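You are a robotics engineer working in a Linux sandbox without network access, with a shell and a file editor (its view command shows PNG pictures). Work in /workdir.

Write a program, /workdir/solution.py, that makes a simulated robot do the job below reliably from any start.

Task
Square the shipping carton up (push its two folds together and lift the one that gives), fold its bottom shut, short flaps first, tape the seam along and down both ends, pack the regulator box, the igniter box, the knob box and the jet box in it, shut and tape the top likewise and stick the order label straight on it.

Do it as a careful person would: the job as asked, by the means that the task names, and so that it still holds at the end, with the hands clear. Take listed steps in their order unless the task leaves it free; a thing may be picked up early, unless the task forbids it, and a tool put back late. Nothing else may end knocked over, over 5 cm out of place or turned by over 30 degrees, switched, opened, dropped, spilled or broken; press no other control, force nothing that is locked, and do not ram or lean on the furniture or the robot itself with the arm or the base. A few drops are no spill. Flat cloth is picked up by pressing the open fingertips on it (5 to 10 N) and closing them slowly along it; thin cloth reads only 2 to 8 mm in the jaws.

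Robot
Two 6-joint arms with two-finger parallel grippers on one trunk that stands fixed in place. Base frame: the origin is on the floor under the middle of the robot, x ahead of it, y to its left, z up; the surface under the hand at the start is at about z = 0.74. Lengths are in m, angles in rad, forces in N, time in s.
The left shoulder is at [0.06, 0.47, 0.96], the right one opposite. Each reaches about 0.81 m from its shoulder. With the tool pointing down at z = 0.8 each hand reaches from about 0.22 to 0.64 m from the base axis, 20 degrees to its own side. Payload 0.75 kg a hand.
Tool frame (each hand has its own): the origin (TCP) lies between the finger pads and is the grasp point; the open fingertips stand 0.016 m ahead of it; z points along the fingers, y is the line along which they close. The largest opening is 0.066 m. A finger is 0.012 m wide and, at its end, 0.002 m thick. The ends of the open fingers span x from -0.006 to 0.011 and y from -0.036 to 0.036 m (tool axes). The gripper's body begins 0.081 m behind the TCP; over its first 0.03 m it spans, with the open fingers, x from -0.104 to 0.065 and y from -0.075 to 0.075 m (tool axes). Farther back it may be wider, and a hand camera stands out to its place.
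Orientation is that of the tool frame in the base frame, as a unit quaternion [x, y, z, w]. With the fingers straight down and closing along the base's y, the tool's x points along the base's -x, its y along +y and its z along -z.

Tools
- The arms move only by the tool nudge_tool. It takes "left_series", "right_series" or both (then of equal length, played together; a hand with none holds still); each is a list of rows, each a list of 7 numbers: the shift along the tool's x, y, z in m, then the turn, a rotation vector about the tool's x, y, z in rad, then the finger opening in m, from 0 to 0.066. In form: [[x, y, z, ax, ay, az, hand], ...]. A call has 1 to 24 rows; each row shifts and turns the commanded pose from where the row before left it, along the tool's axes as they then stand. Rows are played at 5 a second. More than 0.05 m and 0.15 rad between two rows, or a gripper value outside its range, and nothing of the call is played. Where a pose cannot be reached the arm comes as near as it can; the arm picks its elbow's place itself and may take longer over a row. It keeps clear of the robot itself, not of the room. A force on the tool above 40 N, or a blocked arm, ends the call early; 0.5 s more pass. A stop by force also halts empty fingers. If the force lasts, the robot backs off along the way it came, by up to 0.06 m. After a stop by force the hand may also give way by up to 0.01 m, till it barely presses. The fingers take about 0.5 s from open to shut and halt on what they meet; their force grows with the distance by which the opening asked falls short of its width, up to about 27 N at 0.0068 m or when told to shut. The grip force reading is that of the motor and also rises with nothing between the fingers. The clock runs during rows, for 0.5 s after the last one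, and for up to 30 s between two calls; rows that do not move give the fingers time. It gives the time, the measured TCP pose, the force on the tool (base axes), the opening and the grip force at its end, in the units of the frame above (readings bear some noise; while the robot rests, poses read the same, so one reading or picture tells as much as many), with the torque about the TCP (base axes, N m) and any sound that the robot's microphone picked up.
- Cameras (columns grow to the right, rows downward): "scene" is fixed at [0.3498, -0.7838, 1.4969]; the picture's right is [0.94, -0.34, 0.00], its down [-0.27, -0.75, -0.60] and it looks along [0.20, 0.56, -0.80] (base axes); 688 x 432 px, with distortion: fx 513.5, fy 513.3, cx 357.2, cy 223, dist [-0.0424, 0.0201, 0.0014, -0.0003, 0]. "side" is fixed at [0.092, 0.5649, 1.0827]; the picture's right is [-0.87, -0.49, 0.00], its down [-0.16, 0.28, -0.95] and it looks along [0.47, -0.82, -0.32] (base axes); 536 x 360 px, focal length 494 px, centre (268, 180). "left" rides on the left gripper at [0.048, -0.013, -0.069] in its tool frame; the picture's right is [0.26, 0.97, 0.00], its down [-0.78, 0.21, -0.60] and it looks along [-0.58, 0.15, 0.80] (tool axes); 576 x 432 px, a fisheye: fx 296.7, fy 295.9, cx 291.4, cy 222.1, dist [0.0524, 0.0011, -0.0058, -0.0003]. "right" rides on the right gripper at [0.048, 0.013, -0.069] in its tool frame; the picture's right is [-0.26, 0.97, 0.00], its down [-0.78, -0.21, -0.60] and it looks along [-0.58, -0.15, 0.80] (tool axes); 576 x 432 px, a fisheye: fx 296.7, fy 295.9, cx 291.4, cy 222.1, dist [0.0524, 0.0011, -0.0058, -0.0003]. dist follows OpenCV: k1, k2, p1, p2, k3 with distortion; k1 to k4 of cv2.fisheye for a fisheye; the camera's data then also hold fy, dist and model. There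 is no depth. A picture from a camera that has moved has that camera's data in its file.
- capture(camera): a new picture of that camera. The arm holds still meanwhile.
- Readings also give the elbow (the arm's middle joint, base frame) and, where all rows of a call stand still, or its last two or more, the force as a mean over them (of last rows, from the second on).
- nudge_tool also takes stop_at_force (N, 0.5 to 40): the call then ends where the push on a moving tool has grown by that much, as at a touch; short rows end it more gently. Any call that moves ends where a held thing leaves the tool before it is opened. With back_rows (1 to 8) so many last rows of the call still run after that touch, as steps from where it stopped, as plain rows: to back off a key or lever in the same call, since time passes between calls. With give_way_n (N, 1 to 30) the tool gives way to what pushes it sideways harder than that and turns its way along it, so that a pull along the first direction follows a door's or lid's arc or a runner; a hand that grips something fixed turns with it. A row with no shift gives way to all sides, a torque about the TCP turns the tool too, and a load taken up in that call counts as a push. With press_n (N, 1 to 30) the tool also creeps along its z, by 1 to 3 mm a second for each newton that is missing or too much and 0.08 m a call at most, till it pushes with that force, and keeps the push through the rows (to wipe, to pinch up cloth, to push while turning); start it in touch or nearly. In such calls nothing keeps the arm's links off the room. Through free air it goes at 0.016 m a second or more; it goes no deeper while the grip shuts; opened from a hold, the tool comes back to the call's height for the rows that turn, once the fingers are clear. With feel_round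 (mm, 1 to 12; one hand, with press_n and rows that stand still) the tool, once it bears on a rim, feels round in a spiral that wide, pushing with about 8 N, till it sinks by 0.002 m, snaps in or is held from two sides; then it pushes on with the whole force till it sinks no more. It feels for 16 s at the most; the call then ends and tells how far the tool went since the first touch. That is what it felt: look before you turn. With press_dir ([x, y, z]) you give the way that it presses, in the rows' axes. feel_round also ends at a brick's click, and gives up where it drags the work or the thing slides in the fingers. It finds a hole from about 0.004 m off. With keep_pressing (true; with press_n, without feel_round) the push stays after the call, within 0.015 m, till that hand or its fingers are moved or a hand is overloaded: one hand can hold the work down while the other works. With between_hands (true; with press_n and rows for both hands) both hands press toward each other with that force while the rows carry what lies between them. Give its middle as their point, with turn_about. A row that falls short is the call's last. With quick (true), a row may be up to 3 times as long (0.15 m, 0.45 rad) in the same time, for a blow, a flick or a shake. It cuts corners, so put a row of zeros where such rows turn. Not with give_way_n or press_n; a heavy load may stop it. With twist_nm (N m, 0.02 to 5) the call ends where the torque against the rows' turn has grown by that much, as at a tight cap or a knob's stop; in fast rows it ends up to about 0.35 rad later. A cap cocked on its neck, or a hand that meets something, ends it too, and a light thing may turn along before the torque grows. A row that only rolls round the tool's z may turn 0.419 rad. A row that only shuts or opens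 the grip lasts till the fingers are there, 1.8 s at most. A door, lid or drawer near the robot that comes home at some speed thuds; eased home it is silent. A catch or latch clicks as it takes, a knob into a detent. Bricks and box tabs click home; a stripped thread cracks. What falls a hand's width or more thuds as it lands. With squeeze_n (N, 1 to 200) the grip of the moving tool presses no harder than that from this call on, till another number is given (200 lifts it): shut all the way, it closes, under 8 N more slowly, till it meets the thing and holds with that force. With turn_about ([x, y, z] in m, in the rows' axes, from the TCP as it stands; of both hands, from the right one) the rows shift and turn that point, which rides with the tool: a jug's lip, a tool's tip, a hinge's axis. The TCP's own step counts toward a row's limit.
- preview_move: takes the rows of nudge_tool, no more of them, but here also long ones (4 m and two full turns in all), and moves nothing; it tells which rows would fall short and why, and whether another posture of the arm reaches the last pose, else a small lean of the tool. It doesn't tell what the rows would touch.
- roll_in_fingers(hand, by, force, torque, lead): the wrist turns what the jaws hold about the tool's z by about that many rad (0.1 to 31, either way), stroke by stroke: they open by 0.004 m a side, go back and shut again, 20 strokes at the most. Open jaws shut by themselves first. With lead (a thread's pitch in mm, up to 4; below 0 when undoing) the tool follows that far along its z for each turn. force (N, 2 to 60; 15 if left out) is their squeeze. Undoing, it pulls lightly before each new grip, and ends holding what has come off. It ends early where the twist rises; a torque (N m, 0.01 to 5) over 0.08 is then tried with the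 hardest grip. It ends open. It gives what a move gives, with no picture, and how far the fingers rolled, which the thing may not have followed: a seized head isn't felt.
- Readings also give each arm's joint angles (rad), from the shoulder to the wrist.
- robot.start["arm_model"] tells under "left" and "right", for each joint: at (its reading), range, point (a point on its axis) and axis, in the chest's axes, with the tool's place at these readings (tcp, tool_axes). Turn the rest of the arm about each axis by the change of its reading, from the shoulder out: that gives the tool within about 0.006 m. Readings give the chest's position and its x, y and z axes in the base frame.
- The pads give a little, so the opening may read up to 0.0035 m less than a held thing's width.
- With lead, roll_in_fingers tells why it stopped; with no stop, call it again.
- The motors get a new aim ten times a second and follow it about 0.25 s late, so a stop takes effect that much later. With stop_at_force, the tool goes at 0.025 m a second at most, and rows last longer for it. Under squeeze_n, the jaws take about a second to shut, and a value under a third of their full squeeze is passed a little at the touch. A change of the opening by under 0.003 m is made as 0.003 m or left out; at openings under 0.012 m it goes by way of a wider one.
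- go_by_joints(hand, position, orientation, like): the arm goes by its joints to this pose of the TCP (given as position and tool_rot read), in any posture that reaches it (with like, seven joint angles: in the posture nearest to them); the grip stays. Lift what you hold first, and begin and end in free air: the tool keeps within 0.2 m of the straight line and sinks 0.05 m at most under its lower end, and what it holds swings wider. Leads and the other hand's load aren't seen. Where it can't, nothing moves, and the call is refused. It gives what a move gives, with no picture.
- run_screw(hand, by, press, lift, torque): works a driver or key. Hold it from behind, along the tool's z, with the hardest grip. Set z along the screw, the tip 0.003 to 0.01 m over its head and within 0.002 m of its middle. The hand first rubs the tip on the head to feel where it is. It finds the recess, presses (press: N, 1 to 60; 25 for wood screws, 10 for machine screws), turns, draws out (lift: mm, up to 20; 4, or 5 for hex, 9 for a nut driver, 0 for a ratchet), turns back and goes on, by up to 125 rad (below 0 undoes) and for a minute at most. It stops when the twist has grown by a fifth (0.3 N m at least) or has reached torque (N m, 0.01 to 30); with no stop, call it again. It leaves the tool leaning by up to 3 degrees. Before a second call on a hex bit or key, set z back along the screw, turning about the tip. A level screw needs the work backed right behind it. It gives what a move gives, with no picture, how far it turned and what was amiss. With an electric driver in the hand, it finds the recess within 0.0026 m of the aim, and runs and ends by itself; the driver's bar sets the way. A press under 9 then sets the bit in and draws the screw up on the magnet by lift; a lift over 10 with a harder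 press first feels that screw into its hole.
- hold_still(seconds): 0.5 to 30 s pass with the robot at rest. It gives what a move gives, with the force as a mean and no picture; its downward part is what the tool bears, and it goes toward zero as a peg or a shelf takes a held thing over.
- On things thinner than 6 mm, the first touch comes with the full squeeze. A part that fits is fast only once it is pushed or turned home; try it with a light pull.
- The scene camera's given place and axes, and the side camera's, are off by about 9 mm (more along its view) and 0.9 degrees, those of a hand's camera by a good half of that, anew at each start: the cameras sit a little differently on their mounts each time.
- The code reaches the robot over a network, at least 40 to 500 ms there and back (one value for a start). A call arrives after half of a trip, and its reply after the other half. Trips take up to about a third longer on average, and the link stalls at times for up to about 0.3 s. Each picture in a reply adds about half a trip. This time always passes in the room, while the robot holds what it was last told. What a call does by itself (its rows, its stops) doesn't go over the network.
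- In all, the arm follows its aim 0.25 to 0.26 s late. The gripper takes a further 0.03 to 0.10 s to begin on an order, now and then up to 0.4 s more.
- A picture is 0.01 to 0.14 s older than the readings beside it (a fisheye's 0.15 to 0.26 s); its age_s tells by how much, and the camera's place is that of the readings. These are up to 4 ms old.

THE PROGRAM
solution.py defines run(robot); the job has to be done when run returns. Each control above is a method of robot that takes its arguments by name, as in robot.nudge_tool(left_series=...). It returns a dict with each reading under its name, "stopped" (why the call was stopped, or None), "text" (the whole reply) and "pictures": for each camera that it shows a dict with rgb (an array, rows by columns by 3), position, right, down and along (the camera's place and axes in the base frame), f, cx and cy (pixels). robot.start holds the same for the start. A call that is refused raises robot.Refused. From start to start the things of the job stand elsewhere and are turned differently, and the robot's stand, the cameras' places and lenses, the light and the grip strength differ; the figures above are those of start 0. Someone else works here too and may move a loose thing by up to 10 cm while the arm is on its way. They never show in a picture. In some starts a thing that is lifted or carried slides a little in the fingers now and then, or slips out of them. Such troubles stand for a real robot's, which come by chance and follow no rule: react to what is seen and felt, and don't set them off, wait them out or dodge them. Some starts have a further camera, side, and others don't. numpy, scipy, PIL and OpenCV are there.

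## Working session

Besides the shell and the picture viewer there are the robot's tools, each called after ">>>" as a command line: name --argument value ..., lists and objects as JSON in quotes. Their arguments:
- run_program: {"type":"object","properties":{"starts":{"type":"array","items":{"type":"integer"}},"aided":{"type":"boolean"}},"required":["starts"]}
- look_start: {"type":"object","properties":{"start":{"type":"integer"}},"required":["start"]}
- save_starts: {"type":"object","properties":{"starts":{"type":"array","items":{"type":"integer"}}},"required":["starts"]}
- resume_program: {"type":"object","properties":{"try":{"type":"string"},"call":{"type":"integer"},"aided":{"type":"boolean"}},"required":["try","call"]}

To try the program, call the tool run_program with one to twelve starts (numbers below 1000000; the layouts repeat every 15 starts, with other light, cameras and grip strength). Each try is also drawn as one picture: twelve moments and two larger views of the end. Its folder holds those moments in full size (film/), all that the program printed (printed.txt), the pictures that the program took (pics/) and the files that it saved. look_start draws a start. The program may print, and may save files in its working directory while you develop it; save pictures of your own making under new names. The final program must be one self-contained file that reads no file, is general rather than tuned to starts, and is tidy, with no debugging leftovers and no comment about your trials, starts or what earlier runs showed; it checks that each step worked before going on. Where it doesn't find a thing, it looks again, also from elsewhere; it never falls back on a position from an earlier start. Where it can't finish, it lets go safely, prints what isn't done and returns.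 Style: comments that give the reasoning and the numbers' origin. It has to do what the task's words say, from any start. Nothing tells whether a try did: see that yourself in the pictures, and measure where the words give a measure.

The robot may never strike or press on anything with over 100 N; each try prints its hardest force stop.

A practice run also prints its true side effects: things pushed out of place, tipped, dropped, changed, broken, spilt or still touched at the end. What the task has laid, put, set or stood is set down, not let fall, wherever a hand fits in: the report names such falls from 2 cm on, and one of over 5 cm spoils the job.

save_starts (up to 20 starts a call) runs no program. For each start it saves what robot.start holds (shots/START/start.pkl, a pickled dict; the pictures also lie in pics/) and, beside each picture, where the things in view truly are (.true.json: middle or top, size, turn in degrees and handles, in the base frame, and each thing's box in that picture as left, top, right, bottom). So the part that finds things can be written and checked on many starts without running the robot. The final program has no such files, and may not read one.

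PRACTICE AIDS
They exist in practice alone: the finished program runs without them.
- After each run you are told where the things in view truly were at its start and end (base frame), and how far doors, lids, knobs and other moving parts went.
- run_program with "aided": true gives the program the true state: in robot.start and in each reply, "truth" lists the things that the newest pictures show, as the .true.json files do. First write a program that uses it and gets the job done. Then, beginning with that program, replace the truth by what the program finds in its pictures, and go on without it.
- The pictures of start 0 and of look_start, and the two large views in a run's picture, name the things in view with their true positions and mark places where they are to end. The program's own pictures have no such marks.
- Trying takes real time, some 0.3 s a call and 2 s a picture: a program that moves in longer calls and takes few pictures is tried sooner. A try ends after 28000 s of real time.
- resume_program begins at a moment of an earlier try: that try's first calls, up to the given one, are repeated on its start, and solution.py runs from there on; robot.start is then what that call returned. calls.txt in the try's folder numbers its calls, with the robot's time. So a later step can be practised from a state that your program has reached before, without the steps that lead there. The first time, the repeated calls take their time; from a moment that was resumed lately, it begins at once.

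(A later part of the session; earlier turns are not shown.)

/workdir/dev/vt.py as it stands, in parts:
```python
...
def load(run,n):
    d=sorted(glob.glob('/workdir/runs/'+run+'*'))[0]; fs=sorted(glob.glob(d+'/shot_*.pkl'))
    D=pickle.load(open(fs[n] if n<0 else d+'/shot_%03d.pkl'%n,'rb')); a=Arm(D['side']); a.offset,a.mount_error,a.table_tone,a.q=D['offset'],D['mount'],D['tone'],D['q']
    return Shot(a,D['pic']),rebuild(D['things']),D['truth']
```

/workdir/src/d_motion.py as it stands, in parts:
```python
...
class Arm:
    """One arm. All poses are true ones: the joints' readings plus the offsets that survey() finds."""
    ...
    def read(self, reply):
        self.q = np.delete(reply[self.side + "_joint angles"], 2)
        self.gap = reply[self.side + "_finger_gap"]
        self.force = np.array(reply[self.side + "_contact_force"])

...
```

View /workdir/runs/146_start1078/film.png

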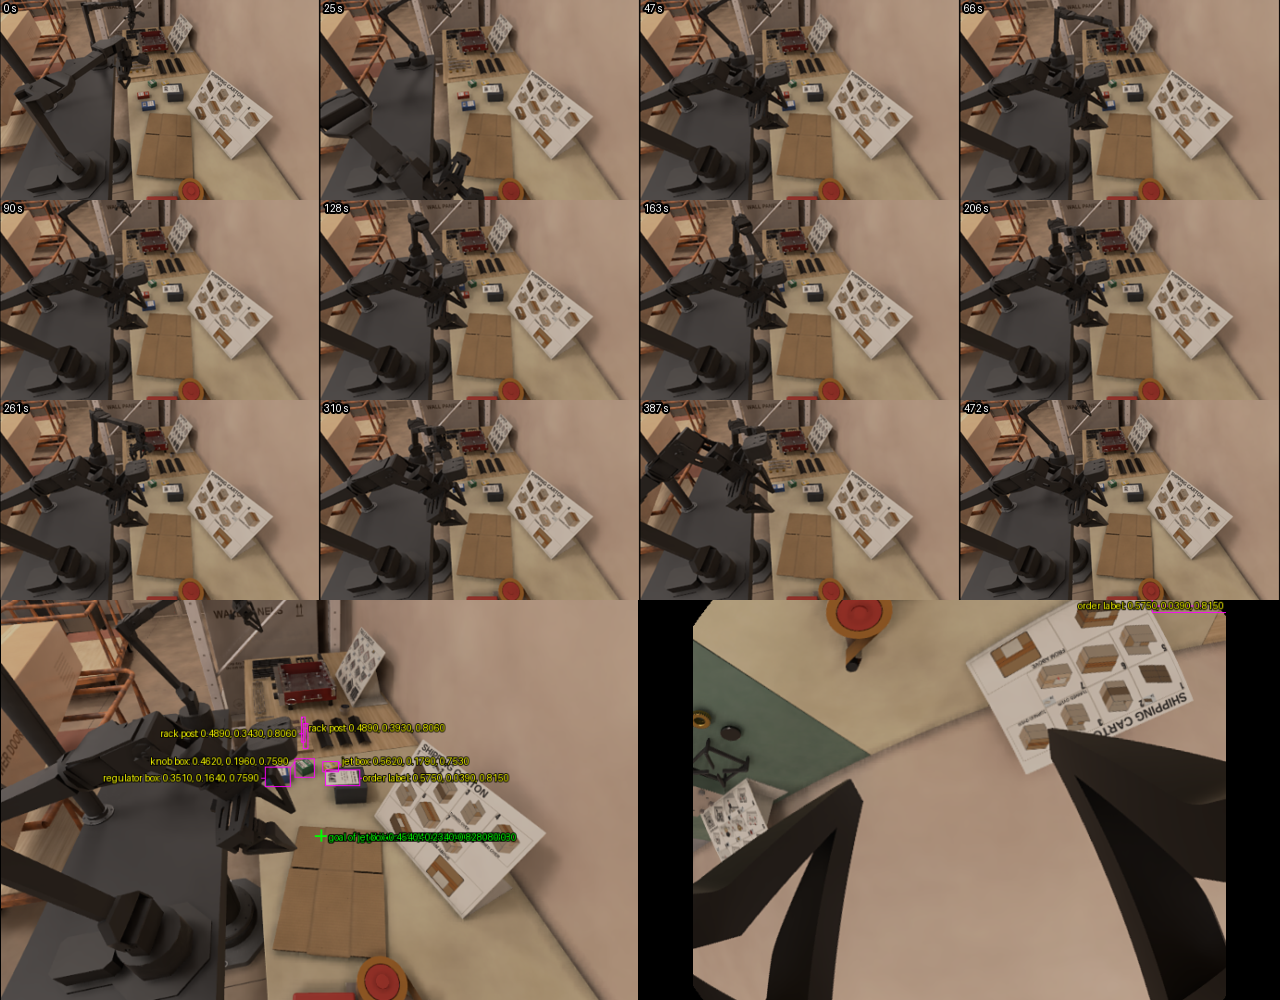

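```bash
cd /workdir && RUN=146_start1078 dev/lg '' 200 2>/dev/null | sed -n 88,125p; grep -n "edge" src/e_survey.py src/i_boxes.py | head -50
```

```text
 locate regulator box [0.96 52] [0.345 0.169 -0.011] moved [0.178 3.817 -0.011]
park igniter box left [0.372 0.083 -0.564] -> [0.24 0.105 240]
travel left [1.2 0.4 1.8 -0.6 0.8 1.6] [0 0 0] 0.033
137 l [0.322 0.083 0.853] miss [0 -1 0] [0 0 0] F [-2 7 2] g 66.0
shot 19 left [1.16 0.42 1.8 -0.61 0.78 1.63]
 locate igniter box [1 60] [0.373 0.083 -0.965] moved [1.217 -0.14 -0.401]
140 l [0.357 0.084 0.794] miss [1 1 0] [0 0 0] F [-3 6 3] g 66.0
142 l [0.364 0.082 0.765] miss [-1 -1 1] [0 0 0] F [-3 5 3] g 66.0
jaws [('l', 44.1)]
shot 20 left [1.06 0.66 1.72 -0.75 0.61 1.71]
 in hand igniter box 0 1.06
 lift straight
148 l [0.365 0.085 0.861] miss [0 2 -3] [1 0 0] F [0 0 -3] g 44.1
travel left [0.7 0.2 2.1 0.8 0.8 -1.9] [0 -0.1 0] 0.009
154 l [0.267 0.147 0.853] miss [2 -2 1] [0 -1 0] F [0 -2 2] g 44.1
155 l [0.264 0.15 0.852] miss [-1 2 -1] [0 0 0] F [0 0 1] g 44.1
156 l [0.265 0.151 0.851] miss [-1 2 -2] [0 0 0] F [-5 3 0] g 44.1
shot 21 left [0.72 0.24 2.1 0.81 0.78 -1.87]
 in hand igniter box 0 0.88
160 l [0.244 0.11 0.781] miss [0 -2 2] [0 0 0] F [-3 4 2] g 44.1
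161 l [0.244 0.112 0.778] miss [0 1 0] [0 0 0] F [-2 3 1] g 44.1
163 l [0.244 0.109 0.766] miss [1 -2 4] [0 0 0] F [-4 7 8] g 44.1
 heard: thud
jaws [('l', 60.0)]
167 l [0.266 0.149 0.851] miss [1 0 -1] [0 0 0] F [4 -4 -2] g 60.0
shot 22 left [0.72 0.24 2.1 0.81 0.78 -1.87]
 locate igniter box [0 0] [0.24 0.105 240] moved [0 0 0]
MISHAP the igniter box is not where it was
jaws [('l', 66.0)]
jaws [('r', 66.0)]
172 l [0.266 0.15 0.863] miss [1 0 1] [0 0 0] F [-1 0 -4] g 66.0
174 l [0.278 0.172 0.914] miss [-1 0 -2] [0 0 0] F [-1 0 -4] g 66.0
176 l [0.278 0.173 1.032] miss [0 1 2] [0 0 0] F [-1 0 -4] g 66.0
177 r [0.361 -0.496 1.212] miss [-3 -1 3] [0 -1 0] F [-1 2 -6] g 66.0
180 r [0.328 -0.496 1.261] miss [-1 1 0] [0 0 0] F [1 0 -5] g 66.0
180 r [0.328 -0.496 1.262] miss [0 0 1] [0 0 0] F [2 0 -1] g 66.0
travel left [-0.1 -0.5 1.7 0 1.3 0] [0 0 0] 0.164
185 l [0.36 0.512 1.191] miss [-2 3 -4] [-1 1 0] F [1 0 -3] g 66.0
src/e_survey.py:67:            rig.front, rig.edge = table_edges(shots)
src/e_survey.py:68:            log('edges', rig.front, rig.edge)  #D
src/e_survey.py:69:            # Racks on the neighbouring bench stand 0.124 high, from 0.07 beyond the edge.
src/e_survey.py:70:            racks = cuboid((0.3, rig.edge + 0.07, TABLE), (0.7, rig.edge + 0.3, TABLE + 0.124))
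src/e_survey.py:83:def table_edges(shots):
src/i_boxes.py:80:        # Edges tell a small slide best and the whole patch a large one. The edges that run
src/i_boxes.py:82:        edges = np.array([shot.contrast(box, points[None])[0] for points in pairs])
src/i_boxes.py:83:        scores = edges + shot.overlaps(box, poses) / 2 - 5 * np.abs(slides)
src/i_boxes.py:161:    xs, ys = np.arange(rig.front + 0.03, 0.63, 0.015), np.arange(-0.03, rig.edge - 0.02, 0.015)
src/i_boxes.py:165:        on_table = foot[:, 0].min() > rig.front + 0.005 and foot[:, 1].max() < rig.edge - 0.005
src/i_boxes.py:188:    points = grid(np.arange(*BOX_ZONE[:2], 0.005), np.arange(BOX_ZONE[2], rig.edge + 0.02, 0.005), TABLE + 0.03)
src/i_boxes.py:201:        room = min(clearance(np.array([[*goal, 0]]), faces), goal[0] - rig.front, rig.edge - goal[1])
```

```bash
cd /workdir && grep -h "^edges" runs/1[2-4]*/log.txt | awk '{printf "%.3f %.3f\n",$2,$3}' | sort | uniq -c | sort -k2 -n | head -80
```

```text
      1 0.180 0.276
      1 0.248 0.368
      1 0.252 0.364
      1 0.252 0.368
      3 0.252 0.316
      1 0.256 0.372
      2 0.256 0.276
      2 0.256 0.320
      5 0.256 0.364
     12 0.256 0.368
      1 0.260 0.272
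      1 0.260 0.420
      2 0.260 0.368
      3 0.260 0.364
      1 0.264 0.272
      1 0.264 0.412
      1 0.264 0.416
      2 0.264 0.268
      2 0.264 0.368
      2 0.264 0.468
      3 0.268 0.468
      1 0.304 0.264
      1 0.308 0.264
      4 0.316 0.368
      7 0.320 0.368
```

```bash
cd /workdir && sed -n 1,135p src/e_survey.py
```

```text
# ------------------------------------------------------- finding the things

# Places of the camera, what it looks at and the hand's roll. They cover the table and
# differ much in the wrist's three angles, whose offsets could not be told apart otherwise.
VIEWS = {"right": [((0.36, -0.30, 1.18), (0.46, -0.24), -70), ((0.44, -0.50, 1.15), (0.53, -0.55), 0),
                   ((0.50, -0.60, 1.06), (0.47, -0.40), -110), ((0.28, -0.55, 1.04), (0.50, -0.42), 40),
                   ((0.48, -0.34, 1.10), (0.45, -0.26), 110), ((0.36, -0.10, 1.08), (0.45, -0.25), 160),
                   ((0.38, -0.12, 1.08), (0.45, 0.04), 0)],
         "left": [((0.36, 0.20, 1.16), (0.47, 0.13), 40), ((0.50, 0.34, 1.06), (0.46, 0.12), 100),
                  ((0.28, 0.32, 1.04), (0.47, 0.13), -30), ((0.48, 0.20, 1.10), (0.45, 0.10), -110),
                  ((0.34, 0.04, 1.08), (0.45, 0.12), -160), ((0.35, 0.04, 1.10), (0.45, -0.16), 20),
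                  ((0.48, 0.12, 1.05), (0.45, -0.10), 70)]}
BOX_ZONE = (0.24, 0.72, -0.2, 0.45)   # x from, to and y from, to: the table's left part, as far as a hand reaches


def wanted():
    """The things of the job, each with the zone to search."""
    label = Thing("label", "paper", label_shape, [0, 0, 0], LABEL_Z, bulk=FEEDER)
    return [(flat_carton(), (0.25, 0.8, -0.6, 0.1)), *[(Box(name), BOX_ZONE) for name in BOXES],
            (label, (0.42, 0.78, -0.08, 0.42)), (Gun(), (0.3, 0.8, -0.85, -0.3))]


def convincing(fit):
    """Labels on the boxes and shadows spoil up to a third of a true outline."""
    return fit[0] > 0.6 and fit[1] > 25


def survey(rig):
    """Look over the table with both hands, find the things and calibrate the arms on them.
    While anything is missing, the round is repeated from other places."""
    shots, missing = [], wanted()
    rig.rest(rig.left)
    for shift in (np.zeros(3), np.array([0.04, 0.06, 0.04]), np.array([0, -0.08, 0.04])):
        for arm in (rig.right, rig.left):
            for eye, target, roll in VIEWS[arm.side]:
                shot = rig.view(arm, eye + shift, level(target + shift[:2], TABLE), roll)
                known = list(rig.things.values())
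                if known and align(shot, known):
                    shots.append(shot)
                    calibrate(shots, known, 0.01)
                for entry in list(missing):
                    if convincing(find([shot], *entry)):
                        rig.things[entry[0].name] = entry[0]
                        missing.remove(entry)
                if rig.things and not known:
                    shots.append(shot)
            rig.rest(arm)
        if not rig.things:
            continue
        for thing in rig.things.values():   # A first sighting may have shown only part of it.
            locate(shots, thing)
        for slack in (0.01, 0.003, 0.001):
            calibrate(shots, list(rig.things.values()), slack)
        for shot in shots:
            shot.slack[:] = 0
        tally = calibrate(shots, list(rig.things.values()), 0)
        log("survey", [np.degrees(a.offset).round(1) for a in rig.arms], (tally[..., 0].sum(1) / np.maximum(tally[..., 1].sum(1), 1)).round(1), tally.sum(0).tolist())  #D
        # What fits badly in most shots was mistaken, or has been moved meanwhile.
        for thing, (fits, shown) in zip(list(rig.things.values()), tally.sum(0)):
            if fits < 0.5 * shown:
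                missing += [entry for entry in wanted() if entry[0].name == rig.things.pop(thing.name, thing).name]
        for entry in list(missing):
            if convincing(find(shots[-14:], *entry)):
                rig.things[entry[0].name] = entry[0]
                missing.remove(entry)
        if not missing:
            rig.front, rig.edge = table_edges(shots)
            log('edges', rig.front, rig.edge)  #D
            # Racks on the neighbouring bench stand 0.124 high, from 0.07 beyond the edge.
            racks = cuboid((0.3, rig.edge + 0.07, TABLE), (0.7, rig.edge + 0.3, TABLE + 0.124))
            rig.fixed = np.array([ROOM[0], find_board(shots), *racks])
            return
    raise Trouble("not found: " + ", ".join(entry[0].name for entry in missing))


def poll(shots, colour, points):
    """For each point: in what share of the shots that show it, it has a colour."""
    pixels = [shot.pixels(points) for shot in shots]
    return (sum(sample(shot.colour(colour), p) for shot, p in zip(shots, pixels))
            / (sum(sample(shot.lit, p) for shot, p in zip(shots, pixels)) + 0.1))


def table_edges(shots):
    """Where the table's colour ends toward the robot and toward the neighbouring bench."""
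    def end(points):
        return points[0, np.cumsum(np.percentile(poll(shots, "table", points), 80, axis=0) - 0.4).argmax()]
    return (end(grid(np.arange(0.34, 0.18, -0.004), np.arange(-0.5, 0.22, 0.01), TABLE).swapaxes(0, 1))[0],
            end(grid(np.arange(0.32, 0.7, 0.01), np.arange(0.2, 0.55, 0.004), TABLE))[1])


def find_board(shots):
    """The instruction board's foot is the line on the table with paper behind it and none before it."""
    places = np.array(list(product(np.arange(0.62, 0.86, 0.008), np.arange(-0.4, -0.1, 0.02), range(-24, 25, 3))))
    ahead = np.array([heading(course) for course in places[:, 2]])[:, None] * 0.008
    foot = np.array([np.linspace(*board(*place)[:2], 15) for place in places])
    contrast = (poll(shots, "paper", foot + ahead) - poll(shots, "paper", foot - ahead)).mean(1)
    log("board", places[contrast.argmax()], contrast.max())  #D
    return board(*places[contrast.argmax()]) if contrast.max() > 0.3 else ROOM[1]


def merit(fit):
    """By how many the outline's points that fit outnumber the others; 0 if that does not convince."""
    return fit[1] * (2 - 1 / fit[0]) if convincing(fit) else 0


def locate(shots, thing):
    """Bring a thing's pose up to date; it may have been moved by 10 cm. Returns the merit of the fit."""
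    start = thing.pose.copy()
    best = refine(shots, thing, (12, 8, 4, 3)), thing.pose.copy()
    if best[0][0] < 0.8:   # The zone is those 10 cm and the five steps that seek() goes.
        thing.pose = start.copy()
        x, y = start[:2] + thing.faces().mean((0, 1))[:2] - thing.centre[:2]
        fit = find(shots, thing, (x - 0.16, x + 0.16, y - 0.16, y + 0.16))
        best = max(best, (fit, thing.pose), key=lambda b: b[0][0] * b[0][1])
    thing.pose = best[1] if convincing(best[0]) else start
    log("   locate", thing.name, np.round(best[0], 2), thing.pose, "moved", (thing.pose - start)[:3] * [1000, 1000, 1])  #D
    return merit(best[0])


def confirm(rig, arm, thing):
    """A last look from just above a thing, before it is touched. It takes out what the arm's calibration leaves.
    From this near, glare may hide two thirds of an outline; the rest does if the thing has not moved."""
    planned, shots = thing.pose.copy(), [rig.look(arm)]
    limit = 0.02 if locate(shots, thing) else 0.006 * (np.array(refine(shots, thing)) > (0.25, 12)).all()
    if np.linalg.norm(thing.pose[:2] - planned[:2]) >= limit:
        raise Trouble(f"the {thing.name} is not where it was")
    thing.pose[2] = planned[2] + wrap(thing.pose[2] - planned[2], getattr(thing, "symmetry", 360))


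def sight(rig, arm, thing):
    """Look at a thing from above, and from other sides if it is not seen from there."""
    middle, shots = thing.faces().mean((0, 1)), []
    toward = unit(level(SHOULDER[arm.side] - middle))
    views = (0.07, 0, 0.3, 0), (0.05, 0.1, 0.36, 90), (0.1, -0.12, 0.34, -90), (0, 0, 0.4, 170)
    for back, aside, height, roll in views:
```

```bash
cd /workdir && cat src/i_boxes.py
```

```text
# ---------------------------------------------------------------- the boxes

# Two stacks on the seam's line, clear of the left short flap's swing (which comes within 0.04 of the middle).
# For each box: its place along the seam, the box below, and whether it lies across the seam.
PACKING = {"regulator box": (-0.065, None, 0), "igniter box": (-0.066, "regulator box", 0),
           "knob box": (0.014, None, 0), "jet box": (0.008, "knob box", 1)}


def box_grip(box, course, tilt, slide=0.0):
    """A grip on a box's upper 20 mm, as a tool pose in the box's own axes.
    The hand leans by 'tilt' toward its bulky side."""
    a = heading(course)
    point = Z * max(box.size[2] - 0.02, 0.01) + a * slide
    return tipped(point, frame(-Z * cos(tilt) - a * sin(tilt), left_of(a), a))


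def breadth(box, closing):
    """How far apart the fingers, 12 mm wide, meet a box when they shut along a direction in its axes."""
    side = np.abs(closing[:2]).argmax()
    return (box.size[side] + 0.012 * abs(closing[1 - side])) / abs(closing[side])


def box_grips(box, skews=(0,)):
    """All grips that leave 5 mm of the jaws' opening to spare, the plainest first."""
    tilts, slides = (0, 15, -15, 30, -30, 45, -45, -53), (0, 0.022, -0.022)
    grips = [(abs(tilt) / 60 + abs(slide) * 20 + abs(skew) / 10, box_grip(box, 90 * quarter + skew, tilt, slide))
             for quarter, skew, tilt, slide in product(range(4), skews, tilts, slides)
             if abs(slide) < box.size[quarter % 2] / 2 - 0.015]
    return [grip for _, grip in sorted(grips, key=lambda g: g[0]) if breadth(box, grip[1][:, 1]) < 0.061]


def holding(grip, pose, z=TABLE):
    """The hand's pose while it holds a box at a pose."""
    return level(pose, z) + turn(Z, pose[2]) @ grip[0], turn(Z, pose[2]) @ grip[1]


def way_to(grip, pose):
    """The hand's way down to a box on the table. It runs along the fingers, and so also under the label."""
    end = holding(grip, pose)
    return [offset(end, Z * 0.015, 0.085), offset(end, Z * 0.015), end]


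def usable(arm, way, faces, least=0.008):
    """Whether the open hand can follow a way, with its wrist bent forward, and keeps clear of some faces."""
    return (arm.reaches(through(way, 0.03))
            and all(clearance(hand_balls(pose, OPEN), faces) > least for pose in through(way, 0.025)))


def surroundings(rig, *skip):
    """Faces of all but the table top and the things to skip."""
    return rig.faces(*skip)[1:]


def packing_ways(rig, box, carton):
    """Grips for packing a box, each with the hand's way down into the carton, the roomiest first.
    The jaws shut across the seam, for the hand is narrow enough only that way."""
    along, below, across = PACKING[box.name]
    z = TABLE + 2 * CARD + ({**rig.things, **rig.packed}[below].size[2] if below else 0)
    found = []
    for half_turn, lean in product((0, 180), range(5, 41, 5)):
        grip = box_grip(box, 90 * across, lean * cos(half_turn))
        end = holding(grip, [*carton.at(along)[:2], carton.pose[2] + half_turn - 90 * across], z)
        # The way begins 25 mm above the tips of the flaps, nearer to the middle of the opening.
        way = [offset(end, level(-0.35 * along * carton.t, 0.955 - z)), offset(end, Z * 0.03), end]
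        if rig.left.reaches(way):
            room = min(clearance(hand_balls(pose, OPEN)[:len(BODY)], carton.faces()) for pose in through(way))
            found.append((room, grip, way))
    found.sort(key=lambda entry: -entry[0])
    return [(grip, way) for room, grip, way in found if room > min(0.01, found[0][0] - 0.001)]


def slide_in_hand(rig, arm, grip):
    """How far the held box lies from where the grip should have it, along the pads; None if it does not show there."""
    shot, axes = rig.look(arm), arm.pose[1] @ grip[1].T
    box, middle, along = copy.copy(arm.held), arm.pose[0] - axes @ grip[0], unit(left_of(arm.pose[1][:, 1]))
    box.z, slides = middle[2], np.arange(-0.054, 0.055, 0.002)   # So far out, the pads still get the longest box.
    poses = [np.append((middle + along * slide)[:2], bearing(axes[:, 0])) for slide in slides]
    pairs = [shot.straddle(box, 0.003, pose) for pose in poses]
    for _ in range(2):
        # Edges tell a small slide best and the whole patch a large one. The edges that run
        # along the pads fit at any slide, so a small one is preferred.
        edges = np.array([shot.contrast(box, points[None])[0] for points in pairs])
        scores = edges + shot.overlaps(box, poses) / 2 - 5 * np.abs(slides)
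        log("   in hand", box.name, round(slides[scores.argmax()] * 1000), scores.max().round(2))  #D
        if scores.max() > 0.35:
            return along * slides[scores.argmax()]
        shot.brighten(0.5)   # The hand's own shadow takes up to 40 % of the light.
    return None


def take_box(rig, arm, box, grip):
    rig.approach(arm, [(0, way_to(grip, box.pose), None)], OPEN)
    confirm(rig, arm, box)
    # The widest box leaves 5 mm on each side. A finger that lands on its top would tip it over as the jaws shut.
    for aside in (0, 0.004, -0.004):
        way = [offset(pose, pose[1][:, 1] * aside) for pose in way_to(grip, box.pose)]
        rig.go({arm: offset(way[1], back=0.018)}, exact=True)
        rig.follow({arm: through([arm.aim] + way[1:], 0.006)})
        if arm.pose[0][2] < way[2][0][2] + 0.008:
            break
        rig.shift({arm: Z * 0.02})
    else:
        raise Trouble(f"the fingers do not get round the {box.name}")
    closing, ends = grip[1][:, 1], (box.size[0] - box.size[1]) / 2
    rig.grasp(arm, box, box.size[np.abs(closing).argmax()] - 0.006, breadth(box, closing) + 0.004,
              [[*(grip[1].T @ ([x, 0, box.size[2] / 2] - grip[0])), 0.033] for x in (-ends, ends)])
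    slide = slide_in_hand(rig, arm, grip)
    if slide is None or np.linalg.norm(slide) > 0.011:   # It may have been moved since the last look.
        raise Trouble(f"the {box.name} sits askew in the fingers")
    # Raised straight up, it passes over no neighbour. From under the label or a flap it leaves along the fingers.
    upward, faces = through([way[2], offset(way[2], Z * 0.1)], 0.012), surroundings(rig, *loose_boxes(rig))
    hindered = any(clearance(hand_balls(pose, arm.gap, arm.load), faces) < 0.004 for pose in upward[2:])
    log("   lift", "slanted" if hindered or not arm.postures(upward, arm.aim_q) else "straight")  #D
    rig.follow({arm: through(way[::-1], 0.012) if hindered or not arm.postures(upward, arm.aim_q) else upward})


def put_box(rig, arm, grip, way):
    """Set the held box down at the end of a way, allowing for how it has slid in the fingers, and withdraw."""
    rig.approach(arm, [(0, way, None)], 0)
    rig.go({arm: way[0]}, exact=True)
    slide = slide_in_hand(rig, arm, grip)
    if slide is not None and np.linalg.norm(slide) > 0.005:   # Less is within the error of the measurement.
        way = way[:1] + [offset(pose, -slide) for pose in way[1:]]
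    rig.go({arm: way[1]}, 0.012, exact=True)
    rig.go({arm: offset(way[2], -Z * 0.002)}, 0.004, [arm])
    rig.state(arm.held.name)  #D
    rig.release(arm, arm.gap + 0.016)
    rig.follow({arm: through(way[::-1], 0.012)})


def bring_box(rig, arm, box, grip, way):
    """Take a box to the end of a way. If that fails with the box in hand, it is put back where it lay."""
    rig.rest(rig.other(arm))
    take_box(rig, arm, box, grip)
    try:
        put_box(rig, arm, grip, way)
    finally:
        if arm.held:
            put_box(rig, arm, grip, way_to(grip, box.pose))


def packable(rig, box, pose, ways, faces, least=0.005):
    """Of the packing ways, one whose grip the left hand can take on a box at a pose: that pose
    (a box looks alike from several sides), the grip and the way. None if there is none."""
    for (grip, way), spin in product(ways, range(0, 360, box.symmetry)):
        if usable(rig.left, way_to(grip, pose + [0, 0, spin]), faces, least):
            return pose + [0, 0, spin], grip, way
    return None


def new_place(rig, arm, box, near, good, away=0.0):
    """A move (arm, box, grip, pose) to the free spot nearest to 'near' that is good(box, pose)
    and at least 'away' from the present one. None if there is none."""
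    faces = surroundings(rig, box)
    # The balls are larger than the fingers, so a box that is hemmed in may still be taken where they just touch.
    # At the end of its reach the hand has to lean straight away from its shoulder, however the box is turned.
    for least, skews in product((0.005, 0.001, -0.003), ((0,), (15, -15, 30, -30))):
        grips = [grip for grip in box_grips(box, skews) if usable(arm, way_to(grip, box.pose), faces, least)]
        if grips:
            break
    xs, ys = np.arange(rig.front + 0.03, 0.63, 0.015), np.arange(-0.03, rig.edge - 0.02, 0.015)
    spots = np.array(list(product(xs, ys, range(0, 180, 30))))
    for pose in sorted(spots, key=lambda p: np.linalg.norm(p[:2] - near[:2])) if grips else ():
        foot = box.rim(pose)[0, :, ::3].reshape(-1, 3)
        on_table = foot[:, 0].min() > rig.front + 0.005 and foot[:, 1].max() < rig.edge - 0.005
        if (on_table and np.linalg.norm((pose - box.pose)[:2]) >= away
                and clearance(np.pad(foot + Z * 0.01, ((0, 0), (0, 1))), faces) > 0.016 and good(box, pose)):
            for grip, spin in product(grips, range(0, 360, box.symmetry)):
                if usable(arm, way_to(grip, pose + [0, 0, spin]), faces):
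                    return arm, box, grip, pose + [0, 0, spin]
    return None


def move_box(rig, arm, box, grip, pose):
    log("park", box.name, arm.side, box.pose, "->", pose)  #D
    bring_box(rig, arm, box, grip, way_to(grip, pose))
    box.pose = pose
    confirm(rig, arm, box)


def loose_boxes(rig):
    return [rig.things[name] for name in PACKING if name in rig.things]


def shove(rig, box, shots):
    """A box that shows its colour but fits no outline has fallen onto something and leans there.
    The shut fingers shove it some 5 cm on, to where there is most room, so that it drops flat."""
    points = grid(np.arange(*BOX_ZONE[:2], 0.005), np.arange(BOX_ZONE[2], rig.edge + 0.02, 0.005), TABLE + 0.03)
    votes = np.mean([sample(shot.colour(box.colour) * shot.lit, shot.pixels(points)) for shot in shots], axis=0)
    votes = cv2.GaussianBlur(votes, (0, 0), 4)
    log("   blob", votes.max().round(2), points.reshape(-1, 3)[votes.argmax()])  #D
    if votes.max() < 0.12:   # Even the smallest box, with its labels, fills a fifth of such a patch.
        raise Trouble(f"the {box.name} is not to be seen")
    spot, faces, options = points.reshape(-1, 3)[votes.argmax()], surroundings(rig, box), []
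    outward = unit(level(spot - SHOULDER["left"]))
    # The fingers come down 2 cm beyond the end of the longest box: low, or just over a box that it may lean on.
    for course, height, lean, roll in product(range(0, 360, 30), (0.015, 0.038, 0.046), (0, 20, 40), range(0, 360, 90)):
        ahead, R = heading(course), frame(outward * sin(lean) - Z * cos(lean), turn(Z, roll) @ outward)
        start, goal = tipped(level(spot - ahead * 0.065, TABLE + height), R), spot + ahead * 0.06
        way = [offset(start, Z * 0.08), start, offset(start, ahead * 0.085)]
        room = min(clearance(np.array([[*goal, 0]]), faces), goal[0] - rig.front, rig.edge - goal[1])
        if all(clearance(hand_balls(pose, 0), faces) > 0.002 for pose in through(way)):
            options.append((5 * height + lean / 200 - 30 * room, way, way))
    way = rig.approach(rig.left, options, 0)
    rig.follow({rig.left: through(way, 0.006)}, [rig.left])
    log("SHOVE", way[1][0], way[2][0])  #D


def review_boxes(rig):
    """Bring the boxes on the table up to date. One that has slipped may lie on another side.
    Their sides are much alike, so that is believed only if half an outline more (30 points) fits."""
    middle = np.mean([box.centre for box in loose_boxes(rig)], axis=0)
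    shots = [rig.view(rig.left, middle + [-0.06, 0.05, 0.33], middle)]
    for box in loose_boxes(rig):
        was = box.pose.copy()
        if locate(shots, box) and np.linalg.norm((box.pose - was)[:2]) < 0.006 and refine(shots, box)[0] > 0.7:
            continue
        guesses, views = [Box(box.name, up) for up in range(3)], list(shots)
        for eye in ([-0.16, -0.02, 0.26], [-0.02, 0.16, 0.26], [0, 0, 0.4]):
            views.append(rig.view(rig.left, box.centre + eye, box.centre))
            merits = [merit(find(views, guess, BOX_ZONE)) - 30 * (guess.size != box.size) for guess in guesses]
            log("   sides", box.name, np.round(merits))  #D
            if max(merits) > 0:
                rig.things[box.name] = guesses[np.argmax(merits)]
                break
        else:
            shove(rig, box, views)
            raise Trouble(f"the {box.name} did not lie flat")


def arrangement(rig, boxes, carton, keep_out):
    """Moves after which the boxes lie clear of some balls and can be packed in their order.
    Where the table is crowded, the nearest spots may lead to a dead end; then others are drawn by lot."""
    ways = {box: packing_ways(rig, box, carton) for box in boxes}
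    start, lots = [box.pose for box in boxes], np.random.default_rng(0)

    def ready(box, pose, margin):
        faces = np.concatenate([surroundings(rig, rig.things["carton"], *boxes[:boxes.index(box) + 1]), carton.solid()])
        return (clearance(keep_out, box.faces(pose)) > margin
                and packable(rig, box, pose, ways[box], faces, 0.005 + margin))

    def safe(box, pose):   # A box is set down up to 5 mm and 3 degrees amiss.
        return all(ready(box, pose + [0, 0, miss], 0.005) for miss in (0, -3, 3))

    def handy(box, pose):
        return usable(rig.left, way_to(box_grip(box, 0, 15), pose), surroundings(rig, box), 0.015)

    def moves(waiting, scatter):
        def near(box):
            return box.pose[:2] + lots.normal(0, scatter, 2)

        for box in waiting:
            yield new_place(rig, rig.left, box, near(box), safe)
        for box in waiting:   # What the left hand can hardly get at, the right one passes over.
            if not any(handy(box, box.pose + [0, 0, spin]) for spin in range(0, 360, box.symmetry)):
                yield new_place(rig, rig.right, box, box.pose, handy)
        for box in boxes:   # A box that is well placed may still be in another's way.
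            if box not in waiting:
                yield new_place(rig, rig.left, box, near(box), safe, 0.06)

    for attempt in range(16):
        # The balls are larger than the fingers, so a box that is a hair too near may stay if nothing better is found.
        plan, margin = [], -0.006 * (attempt >= 4)
        for _ in range(8):
            order = lots.permutation(boxes) if attempt else boxes
            waiting = [box for box in order if not ready(box, box.pose, margin)]
            move = waiting and next(filter(None, moves(waiting, 0.1 * (attempt > 0))), None)
            if not move:
                break
            plan.append(move)
            move[1].pose = move[3]
        for box, pose in zip(boxes, start):
            box.pose = pose
        log("arrangement", attempt, len(plan), len(waiting))  #D
        if not waiting:
            return plan
    raise Trouble("the boxes cannot be laid ready")


def clearing_moves(rig):
    """Moves for the boxes that lie where the carton (0.15 from middle to corner) or the hands will go."""
    place = squaring_place(rig)
    lean = squaring_lean(rig, place)
    rims = [flat_carton(pose).rim()[..., ::2, :] for pose in np.linspace(rig.things["carton"].pose, place, 4)]
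    keep_out = np.vstack([[[*level(centre, TABLE + 0.02), 0.165] for centre in (PIVOT, packing_spot(rig))],
                          np.pad(np.reshape(rims, (-1, 3)), ((0, 0), (0, 1)), constant_values=0.015),
                          hand_balls(stop_pose(place, lean, 30, OPEN), OPEN) + [0, 0, 0, 0.012],
                          hand_balls(stop_pose(place, lean, 52, 0), 0) + [0, 0, 0, 0.012]])
    carton = Carton(True, packing_spot(rig), COURSE, 90, (-22, 0, -22, 0))
    return arrangement(rig, loose_boxes(rig), carton, keep_out)


def make_room(rig):
    for move in clearing_moves(rig):
        move_box(rig, *move)


def has_room(rig):
    review_boxes(rig)
    return not clearing_moves(rig)


def pack(rig, name):
    """Pack a box, by the grip that leaves the hand most room. Boxes that were moved meanwhile are first laid ready."""
    box, carton = rig.things[name], rig.things["carton"]
    for move in arrangement(rig, loose_boxes(rig), carton, np.zeros((1, 4))):
        move_box(rig, *move)
    ways, faces = packing_ways(rig, box, carton), surroundings(rig, box)
    for least in (0.015, 0.008, 0.002, -0.002):
        how = packable(rig, box, box.pose, ways, faces, least)
        if how:
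            box.pose, grip, way = how
            return bring_box(rig, rig.left, box, grip, way)
    raise Trouble(f"the {name} cannot be packed from where it lies")


def packed(rig, name):
    """Whether the box's colour shows inside the carton, on a fifth of the size of its top.
    Its labels take up to two thirds of that, and glare may hide the rest from one side."""
    box, (carton, _) = rig.things[name], examine(rig, rig.things["carton"])
    inside = grid(np.arange(-0.11, 0.11, 0.002), np.arange(-0.075, 0.075, 0.002), 0) @ carton.axes.T + carton.centre
    for eye in ((0.04, 0.01, 0.2), (0.1, -0.02, 0.24)):
        shot = rig.view(rig.left, carton.at(*eye), carton.centre)
        area = (sample(shot.colour(box.colour), shot.pixels(inside)) > 0.5).sum() * 0.002**2
        log("packed", name, round(area / (box.size[0] * box.size[1]), 2))  #D
        if area > 0.2 * box.size[0] * box.size[1]:
            rig.packed[name] = rig.things.pop(name)
            return True
    review_boxes(rig)
    return False
```

```bash
cd /workdir && for d in runs/1[2-4]*; do e=$(grep -h "^edges" $d/log.txt 2>/dev/null); [ -n "$e" ] && echo "$(basename $d) $(( ${d##*start} % 15 )) $e"; done | awk '{printf "%2d %s %.3f %.3f\n",$2,$1,$4,$5}' | sort -n | awk '!s[$1 $3 $4]++'; cat dev/vt.py
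```

```text
 0 121_start1035 0.304 0.264
 0 142_start1065 0.308 0.264
 1 127_start1036 0.268 0.468
 1 131_start1036 0.264 0.468
 2 127_start1037 0.256 0.320
 3 121_start1023 0.252 0.368
 3 127_start1038 0.256 0.368
 3 146_start1068 0.256 0.372
 4 127_start1039 0.316 0.368
 5 121_start1025 0.252 0.316
 6 121_start1026 0.260 0.368
 6 127_start1041 0.264 0.368
 7 121_start1027 0.260 0.420
 7 127_start1042 0.264 0.412
 7 146_start1072 0.264 0.416
 8 121_start1028 0.316 0.368
 8 129_start1058 0.320 0.368
 9 121_start1029 0.256 0.368
 9 127_start1044 0.260 0.364
 9 131_start1059 0.256 0.364
10 121_start1030 0.256 0.364
10 127_start1045 0.252 0.364
10 142_start1060 0.248 0.368
11 121_start1031 0.264 0.272
11 127_start1046 0.264 0.268
11 142_start1061 0.260 0.272
12 121_start1032 0.260 0.364
12 127_start1047 0.256 0.368
12 142_start1062 0.256 0.364
13 121_start1033 0.256 0.276
13 146_start1078 0.180 0.276
14 121_start1034 0.260 0.364
14 142_start1064 0.260 0.368
"""offline helpers"""
import sys,json,os,glob
for f in sorted(glob.glob('/workdir/src/[a-y]_*.py')): exec(compile(open(f).read(),f,'exec'))
def log(*a):
    if VERB: print(*a)
VERB=False
def shot(arm,q,pic): arm.q=np.array(q); return Shot(arm,pic)
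def draw(s,things,sc=0.48):
    im=np.clip(s.rgb[...,::-1],0,255).astype(np.uint8).copy()
    for t in things:
        i,px,nr=s.outline(t)
        if len(i)<8: continue
        off,cl=s.edges(t,px,nr,3)
        for a,g in zip(px,(cl>0.2)&(np.abs(off)<2)): cv2.circle(im,tuple(a.round().astype(int)),1,(0,255,0) if g else (255,0,255),-1)
    return cv2.resize(im,None,fx=sc,fy=sc,interpolation=cv2.INTER_AREA)
def sheet(ims,cols):
    ims=list(ims)
    while len(ims)%cols: ims.append(ims[0]*0)
    cv2.imwrite('/tmp/m.png',np.vstack([np.hstack(ims[i:i+cols]) for i in range(0,len(ims),cols)]))
def true_pose(T,t):
    k={'label':'order label','tape gun':'red tape gun'}.get(t.name,t.name); v=T[k]; yaw=v['yaw']+(90 if 'box' in k or 'label' in k else 0)
    return np.array([*v['centre'][:2],yaw])
def err(T,t):
    e=t.pose[:3]-true_pose(T,t); e[2]=wrap(e[2],90 if t.name=='knob box' else 180); return (e*[1000,1000,1]).round(1)
class Replay:
    """gives a run's stored shots in turn"""
    def __init__(s,run):
        s.files=sorted(glob.glob(f'/workdir/runs/{run}/shot_*.pkl')); s.things={}; s.left,s.right=s.arms=Arm('left'),Arm('right'); s.T={}; s.shots=[]
    def rest(s,*a): pass
    def view(s,arm,*a):
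        d=pickle.load(open(s.files.pop(0),'rb')); s.T.update(d['truth']); s.shots.append(shot(arm,d['q'],d['pic'])); return s.shots[-1]
def load(run,n):
    d=sorted(glob.glob('/workdir/runs/'+run+'*'))[0]; fs=sorted(glob.glob(d+'/shot_*.pkl'))
    D=pickle.load(open(fs[n] if n<0 else d+'/shot_%03d.pkl'%n,'rb')); a=Arm(D['side']); a.offset,a.mount_error,a.table_tone,a.q=D['offset'],D['mount'],D['tone'],D['q']
    return Shot(a,D['pic']),rebuild(D['things']),D['truth']
```

```bash
cd /workdir && ls runs/146_start1078 | head -40; cat > /tmp/edge.py <<'E'
exec(open('/workdir/dev/vt.py').read())
import sys
np.set_printoptions(linewidth=250,suppress=True)
def survey_shots(run):
    d='/workdir/runs/'+run
    things,rest,arms=pickle.load(open(d+'/state_0.pkl','rb'))
    out=[]
    for n in range(1,15):
        D=pickle.load(open(d+'/shot_%03d.pkl'%n,'rb')); a=Arm(D['side']); 
        out.append((D,a))
    return out,rest,arms
out,rest,arms=survey_shots(sys.argv[1])
print(rest.keys() if hasattr(rest,'keys') else rest); print(arms)
E
python3 /tmp/edge.py 146_start1078 2>&1 | cut -c1-600; grep -n "table" src/b_vision.py | head -30; grep -n "#D" src/y_run.py src/d_motion.py | head -40
```

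```text
calls.txt
film
film.png
log.txt
pics
printed.txt
shot_001.pkl
shot_002.pkl
shot_003.pkl
shot_004.pkl
shot_005.pkl
shot_006.pkl
shot_007.pkl
shot_008.pkl
shot_009.pkl
shot_010.pkl
shot_011.pkl
shot_012.pkl
shot_013.pkl
shot_014.pkl
shot_015.pkl
shot_016.pkl
shot_017.pkl
shot_018.pkl
shot_019.pkl
shot_020.pkl
shot_021.pkl
shot_022.pkl
shot_023.pkl
shot_024.pkl
shot_025.pkl
shot_026.pkl
shot_027.pkl
shot_028.pkl
shot_029.pkl
shot_030.pkl
shot_031.pkl
shot_032.pkl
shot_033.pkl
shot_034.pkl
dict_keys(['heard', 'fixed', 'front', 'edge', 'gun_home', 'strip_whole', 'truth', 'clock', 'now', 'count', 'done'])
[{'side': 'left', 'sign': 1, 'offset': array([ 0.02 ,  0.011, -0.004, -0.077,  0.037, -0.004]), 'mount_error': array([-0.009, -0.004, -0.   ,  0.003,  0.   , -0.   ]), 'table_tone': array([0.13 , 0.213, 5.152], dtype=float32), 'grip': 0.066, 'held': None, 'load': (), 'way': array([1, 1, 0, 1, 1, 0]), 'q': array([-0.143, -0.497,  1.707,  0.04 ,  1.299, -0.037]), 'gap': 0.066, 'force': array([4.4, 0.5, 4.1]), 'aim_q': array([-0.143, -0.497,  1.707,  0.04 ,  1.299, -0.037]), 'sent': (array([0.364, 0.508, 1.197]), array([[-0.796, -0.106,  0.595],
       [-0.094,  0.994,  0.052],
       [-0.598, -0.014, -0.802]]))}, {'side': 'right', 'sign': -1, 'offset': array([-0.015, -0.003,  0.006,  0.08 , -0.006,  0.003]), 'mount_error': array([-0.004, -0.   , -0.001, -0.005,  0.002,  0.009]), 'table_tone': array([0.091, 0.208, 5.165], dtype=float32), 'grip': 0.066, 'held': None, 'load': (), 'way': array([1, 1, 0, 1, 1, 0]), 'q': array([-0.136, -0.51 ,  1.723,  0.031,  1.285, -0.026]), 'gap': 0.066, 'force': array([ 1.1, -0.5,  0.4]), 'aim_q': array([-0.131, -0.499,  1.716,  0.031,  1.29 , -0.026]), 'sent': (array([ 0.365, -0.506,  1.195]), array([[-0.795,  0.106,  0.597],
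       [ 0.093,  0.994, -0.054],
       [-0.599,  0.013, -0.801]]))}]
27:# Colours as log ratios (R/G, G/B) less those of the table top, which takes out the
48:        self.tone = tone - self.table_tone(tone).astype(np.float32)
52:        """Raise the log brightness, and tell what is lit: the robot has less than 0.4 of the table's brightness."""
56:    def table_tone(self, tone):
57:        """Tone of the table top, the brightest yellowish surface in the working area."""
60:        known = self.arm.table_tone
66:            raise Trouble("the table is not in view")
70:            self.arm.table_tone = found
101:            if name == "table":
src/y_run.py:34:        log("MISHAP", trouble)  #D
src/y_run.py:48:        log("AGAIN", name); print("again:", name)  #D
src/y_run.py:55:    first = rig.resume()  #D
src/y_run.py:57:        if not first <= i <= LAST: continue  #D
src/y_run.py:58:        log("STEP", i, entry[0])  #D
src/y_run.py:63:            log("TROUBLE", trouble)  #D
src/y_run.py:67:        rig.save(i)  #D
src/y_run.py:69:RESUME, LAST = None, 99  #D
src/d_motion.py:163:        self.truth = {}  #D
src/d_motion.py:170:        self.debug(reply)  #D
src/d_motion.py:189:                self.report(chains, reply)  #D
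src/d_motion.py:190:                log(*[l[:300] for l in reply["text"].split("\n") if "reach" in l or "stopped" in l], [a.q.round(2) for a in chains])  #D
src/d_motion.py:204:        self.report(chains, reply)  #D
src/d_motion.py:216:                log("NO CHAIN", [(a.side, a.aim_q, p[0][0], p[-1][0]) for a, p in paths.items() if not chains[a]])  #D
src/d_motion.py:241:        log("jaws", [(a.side[0], round(a.gap * 1000, 1)) for a in gaps], reply["stopped"] or "")  #D
src/d_motion.py:305:        log("travel", arm.side, goal.round(1), np.round(arch, 1), round(best[0], 3))  #D
src/d_motion.py:350:        self.keep(arm, picture)  #D
src/d_motion.py:371:    def debug(self, r):  #D
src/d_motion.py:372:        self.clock = r.get("clock", getattr(self, "clock", 0))  #D
src/d_motion.py:373:        self.now = {t["name"].replace("shipping carton ", "").replace("shipping ", ""): t for t in r.get("truth", [])} or getattr(self, "now", {})  #D
src/d_motion.py:374:        self.truth.update(self.now)  #D
src/d_motion.py:375:        for l in r["text"].split("\n"):  #D
src/d_motion.py:376:            if l.startswith("heard"): log("   ", l[:100])  #D
src/d_motion.py:377:    def report(self, chains, r):  #D
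src/d_motion.py:378:        for a in chains:  #D
src/d_motion.py:379:            log(round(self.clock), a.side[0], a.pose[0], "miss", ((a.pose[0] - a.aim[0]) * 1000).round(), np.degrees(rotvec(a.pose[1] @ a.aim[1].T)).round(), "F", a.force.round(), "g", round(a.gap * 1000, 1), (r["stopped"] or "")[:90], "SHORT" * ("out of reach" in r["text"]))  #D
src/d_motion.py:380:    def state(self, tag=""):  #D
src/d_motion.py:381:        t = self.now; c = t.get("carton")  #D
src/d_motion.py:382:        s = " ".join(f"{''.join(w[0] for w in k.split())}={v['now']:.0f}" for k, v in sorted(t.items()) if "now" in v and abs(v["now"]) > 1.5 and k != "back wall")  #D
src/d_motion.py:383:        if c: log("   >>", tag, c["centre"], c["yaw"], c["tilt"], s, *[(t[k]["centre"], t[k]["yaw"], t[k]["tilt"]) for k in t if k == tag])  #D
src/d_motion.py:384:    def roller(self, key):  #D
src/d_motion.py:385:        g, c, k = self.now.get("red tape gun"), self.truth.get("carton"), self.things["carton"]  #D
src/d_motion.py:386:        if not (g and c and "handles" in g): return self.truth and log("   R none", list(self.now), g)  #D
src/d_motion.py:387:        d = unit(np.array(g["centre"]) - g["handles"][0]); n = unit(np.cross(d, k.t)); n *= np.sign(n @ gun_axes(k, 0)[:, 2])  #D
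src/d_motion.py:388:        if abs(d @ k.t) > 0.3: n = k.v * np.sign(n @ k.v) + Z * cos(g["tilt"]); n = unit(n - k.t * (n @ d) / (d @ k.t))  #D
src/d_motion.py:389:        x = turn(n, -10.8) @ d; p = g["centre"] + x * ROLLER[0] + np.cross(n, x) * ROLLER[1] - [*c["centre"][:2], k.at(0)[2]]  #D
src/d_motion.py:390:        log("   R", np.round(np.multiply(key[:3], (1000, 1000, 1))), "true", np.round([p @ k.t * 1000, p[2] * 1000, np.degrees(np.arctan2(-x @ k.t, -x[2]))]), "aside", round(p @ k.v * 1000), "heel", round(np.degrees(np.arcsin(d @ k.v))), "axis up", 90 - g["tilt"], "axis t", round(np.degrees(np.arcsin(n @ k.t))), "cyaw", c["yaw"], round(k.pose[2], 1), "g", round(self.right.gap * 1000, 1), self.heard.replace("heard:", ""))  #D
src/d_motion.py:391:    def save(self, name):  #D
src/d_motion.py:392:        things = {k: (t.pose, t.z, getattr(t, "upright", None)) for k, t in self.things.items()}  #D
src/d_motion.py:393:        rest = {k: v for k, v in self.__dict__.items() if k not in ("robot", "things", "left", "right", "arms", "packed")}; rest["done"] = list(self.packed)  #D
```

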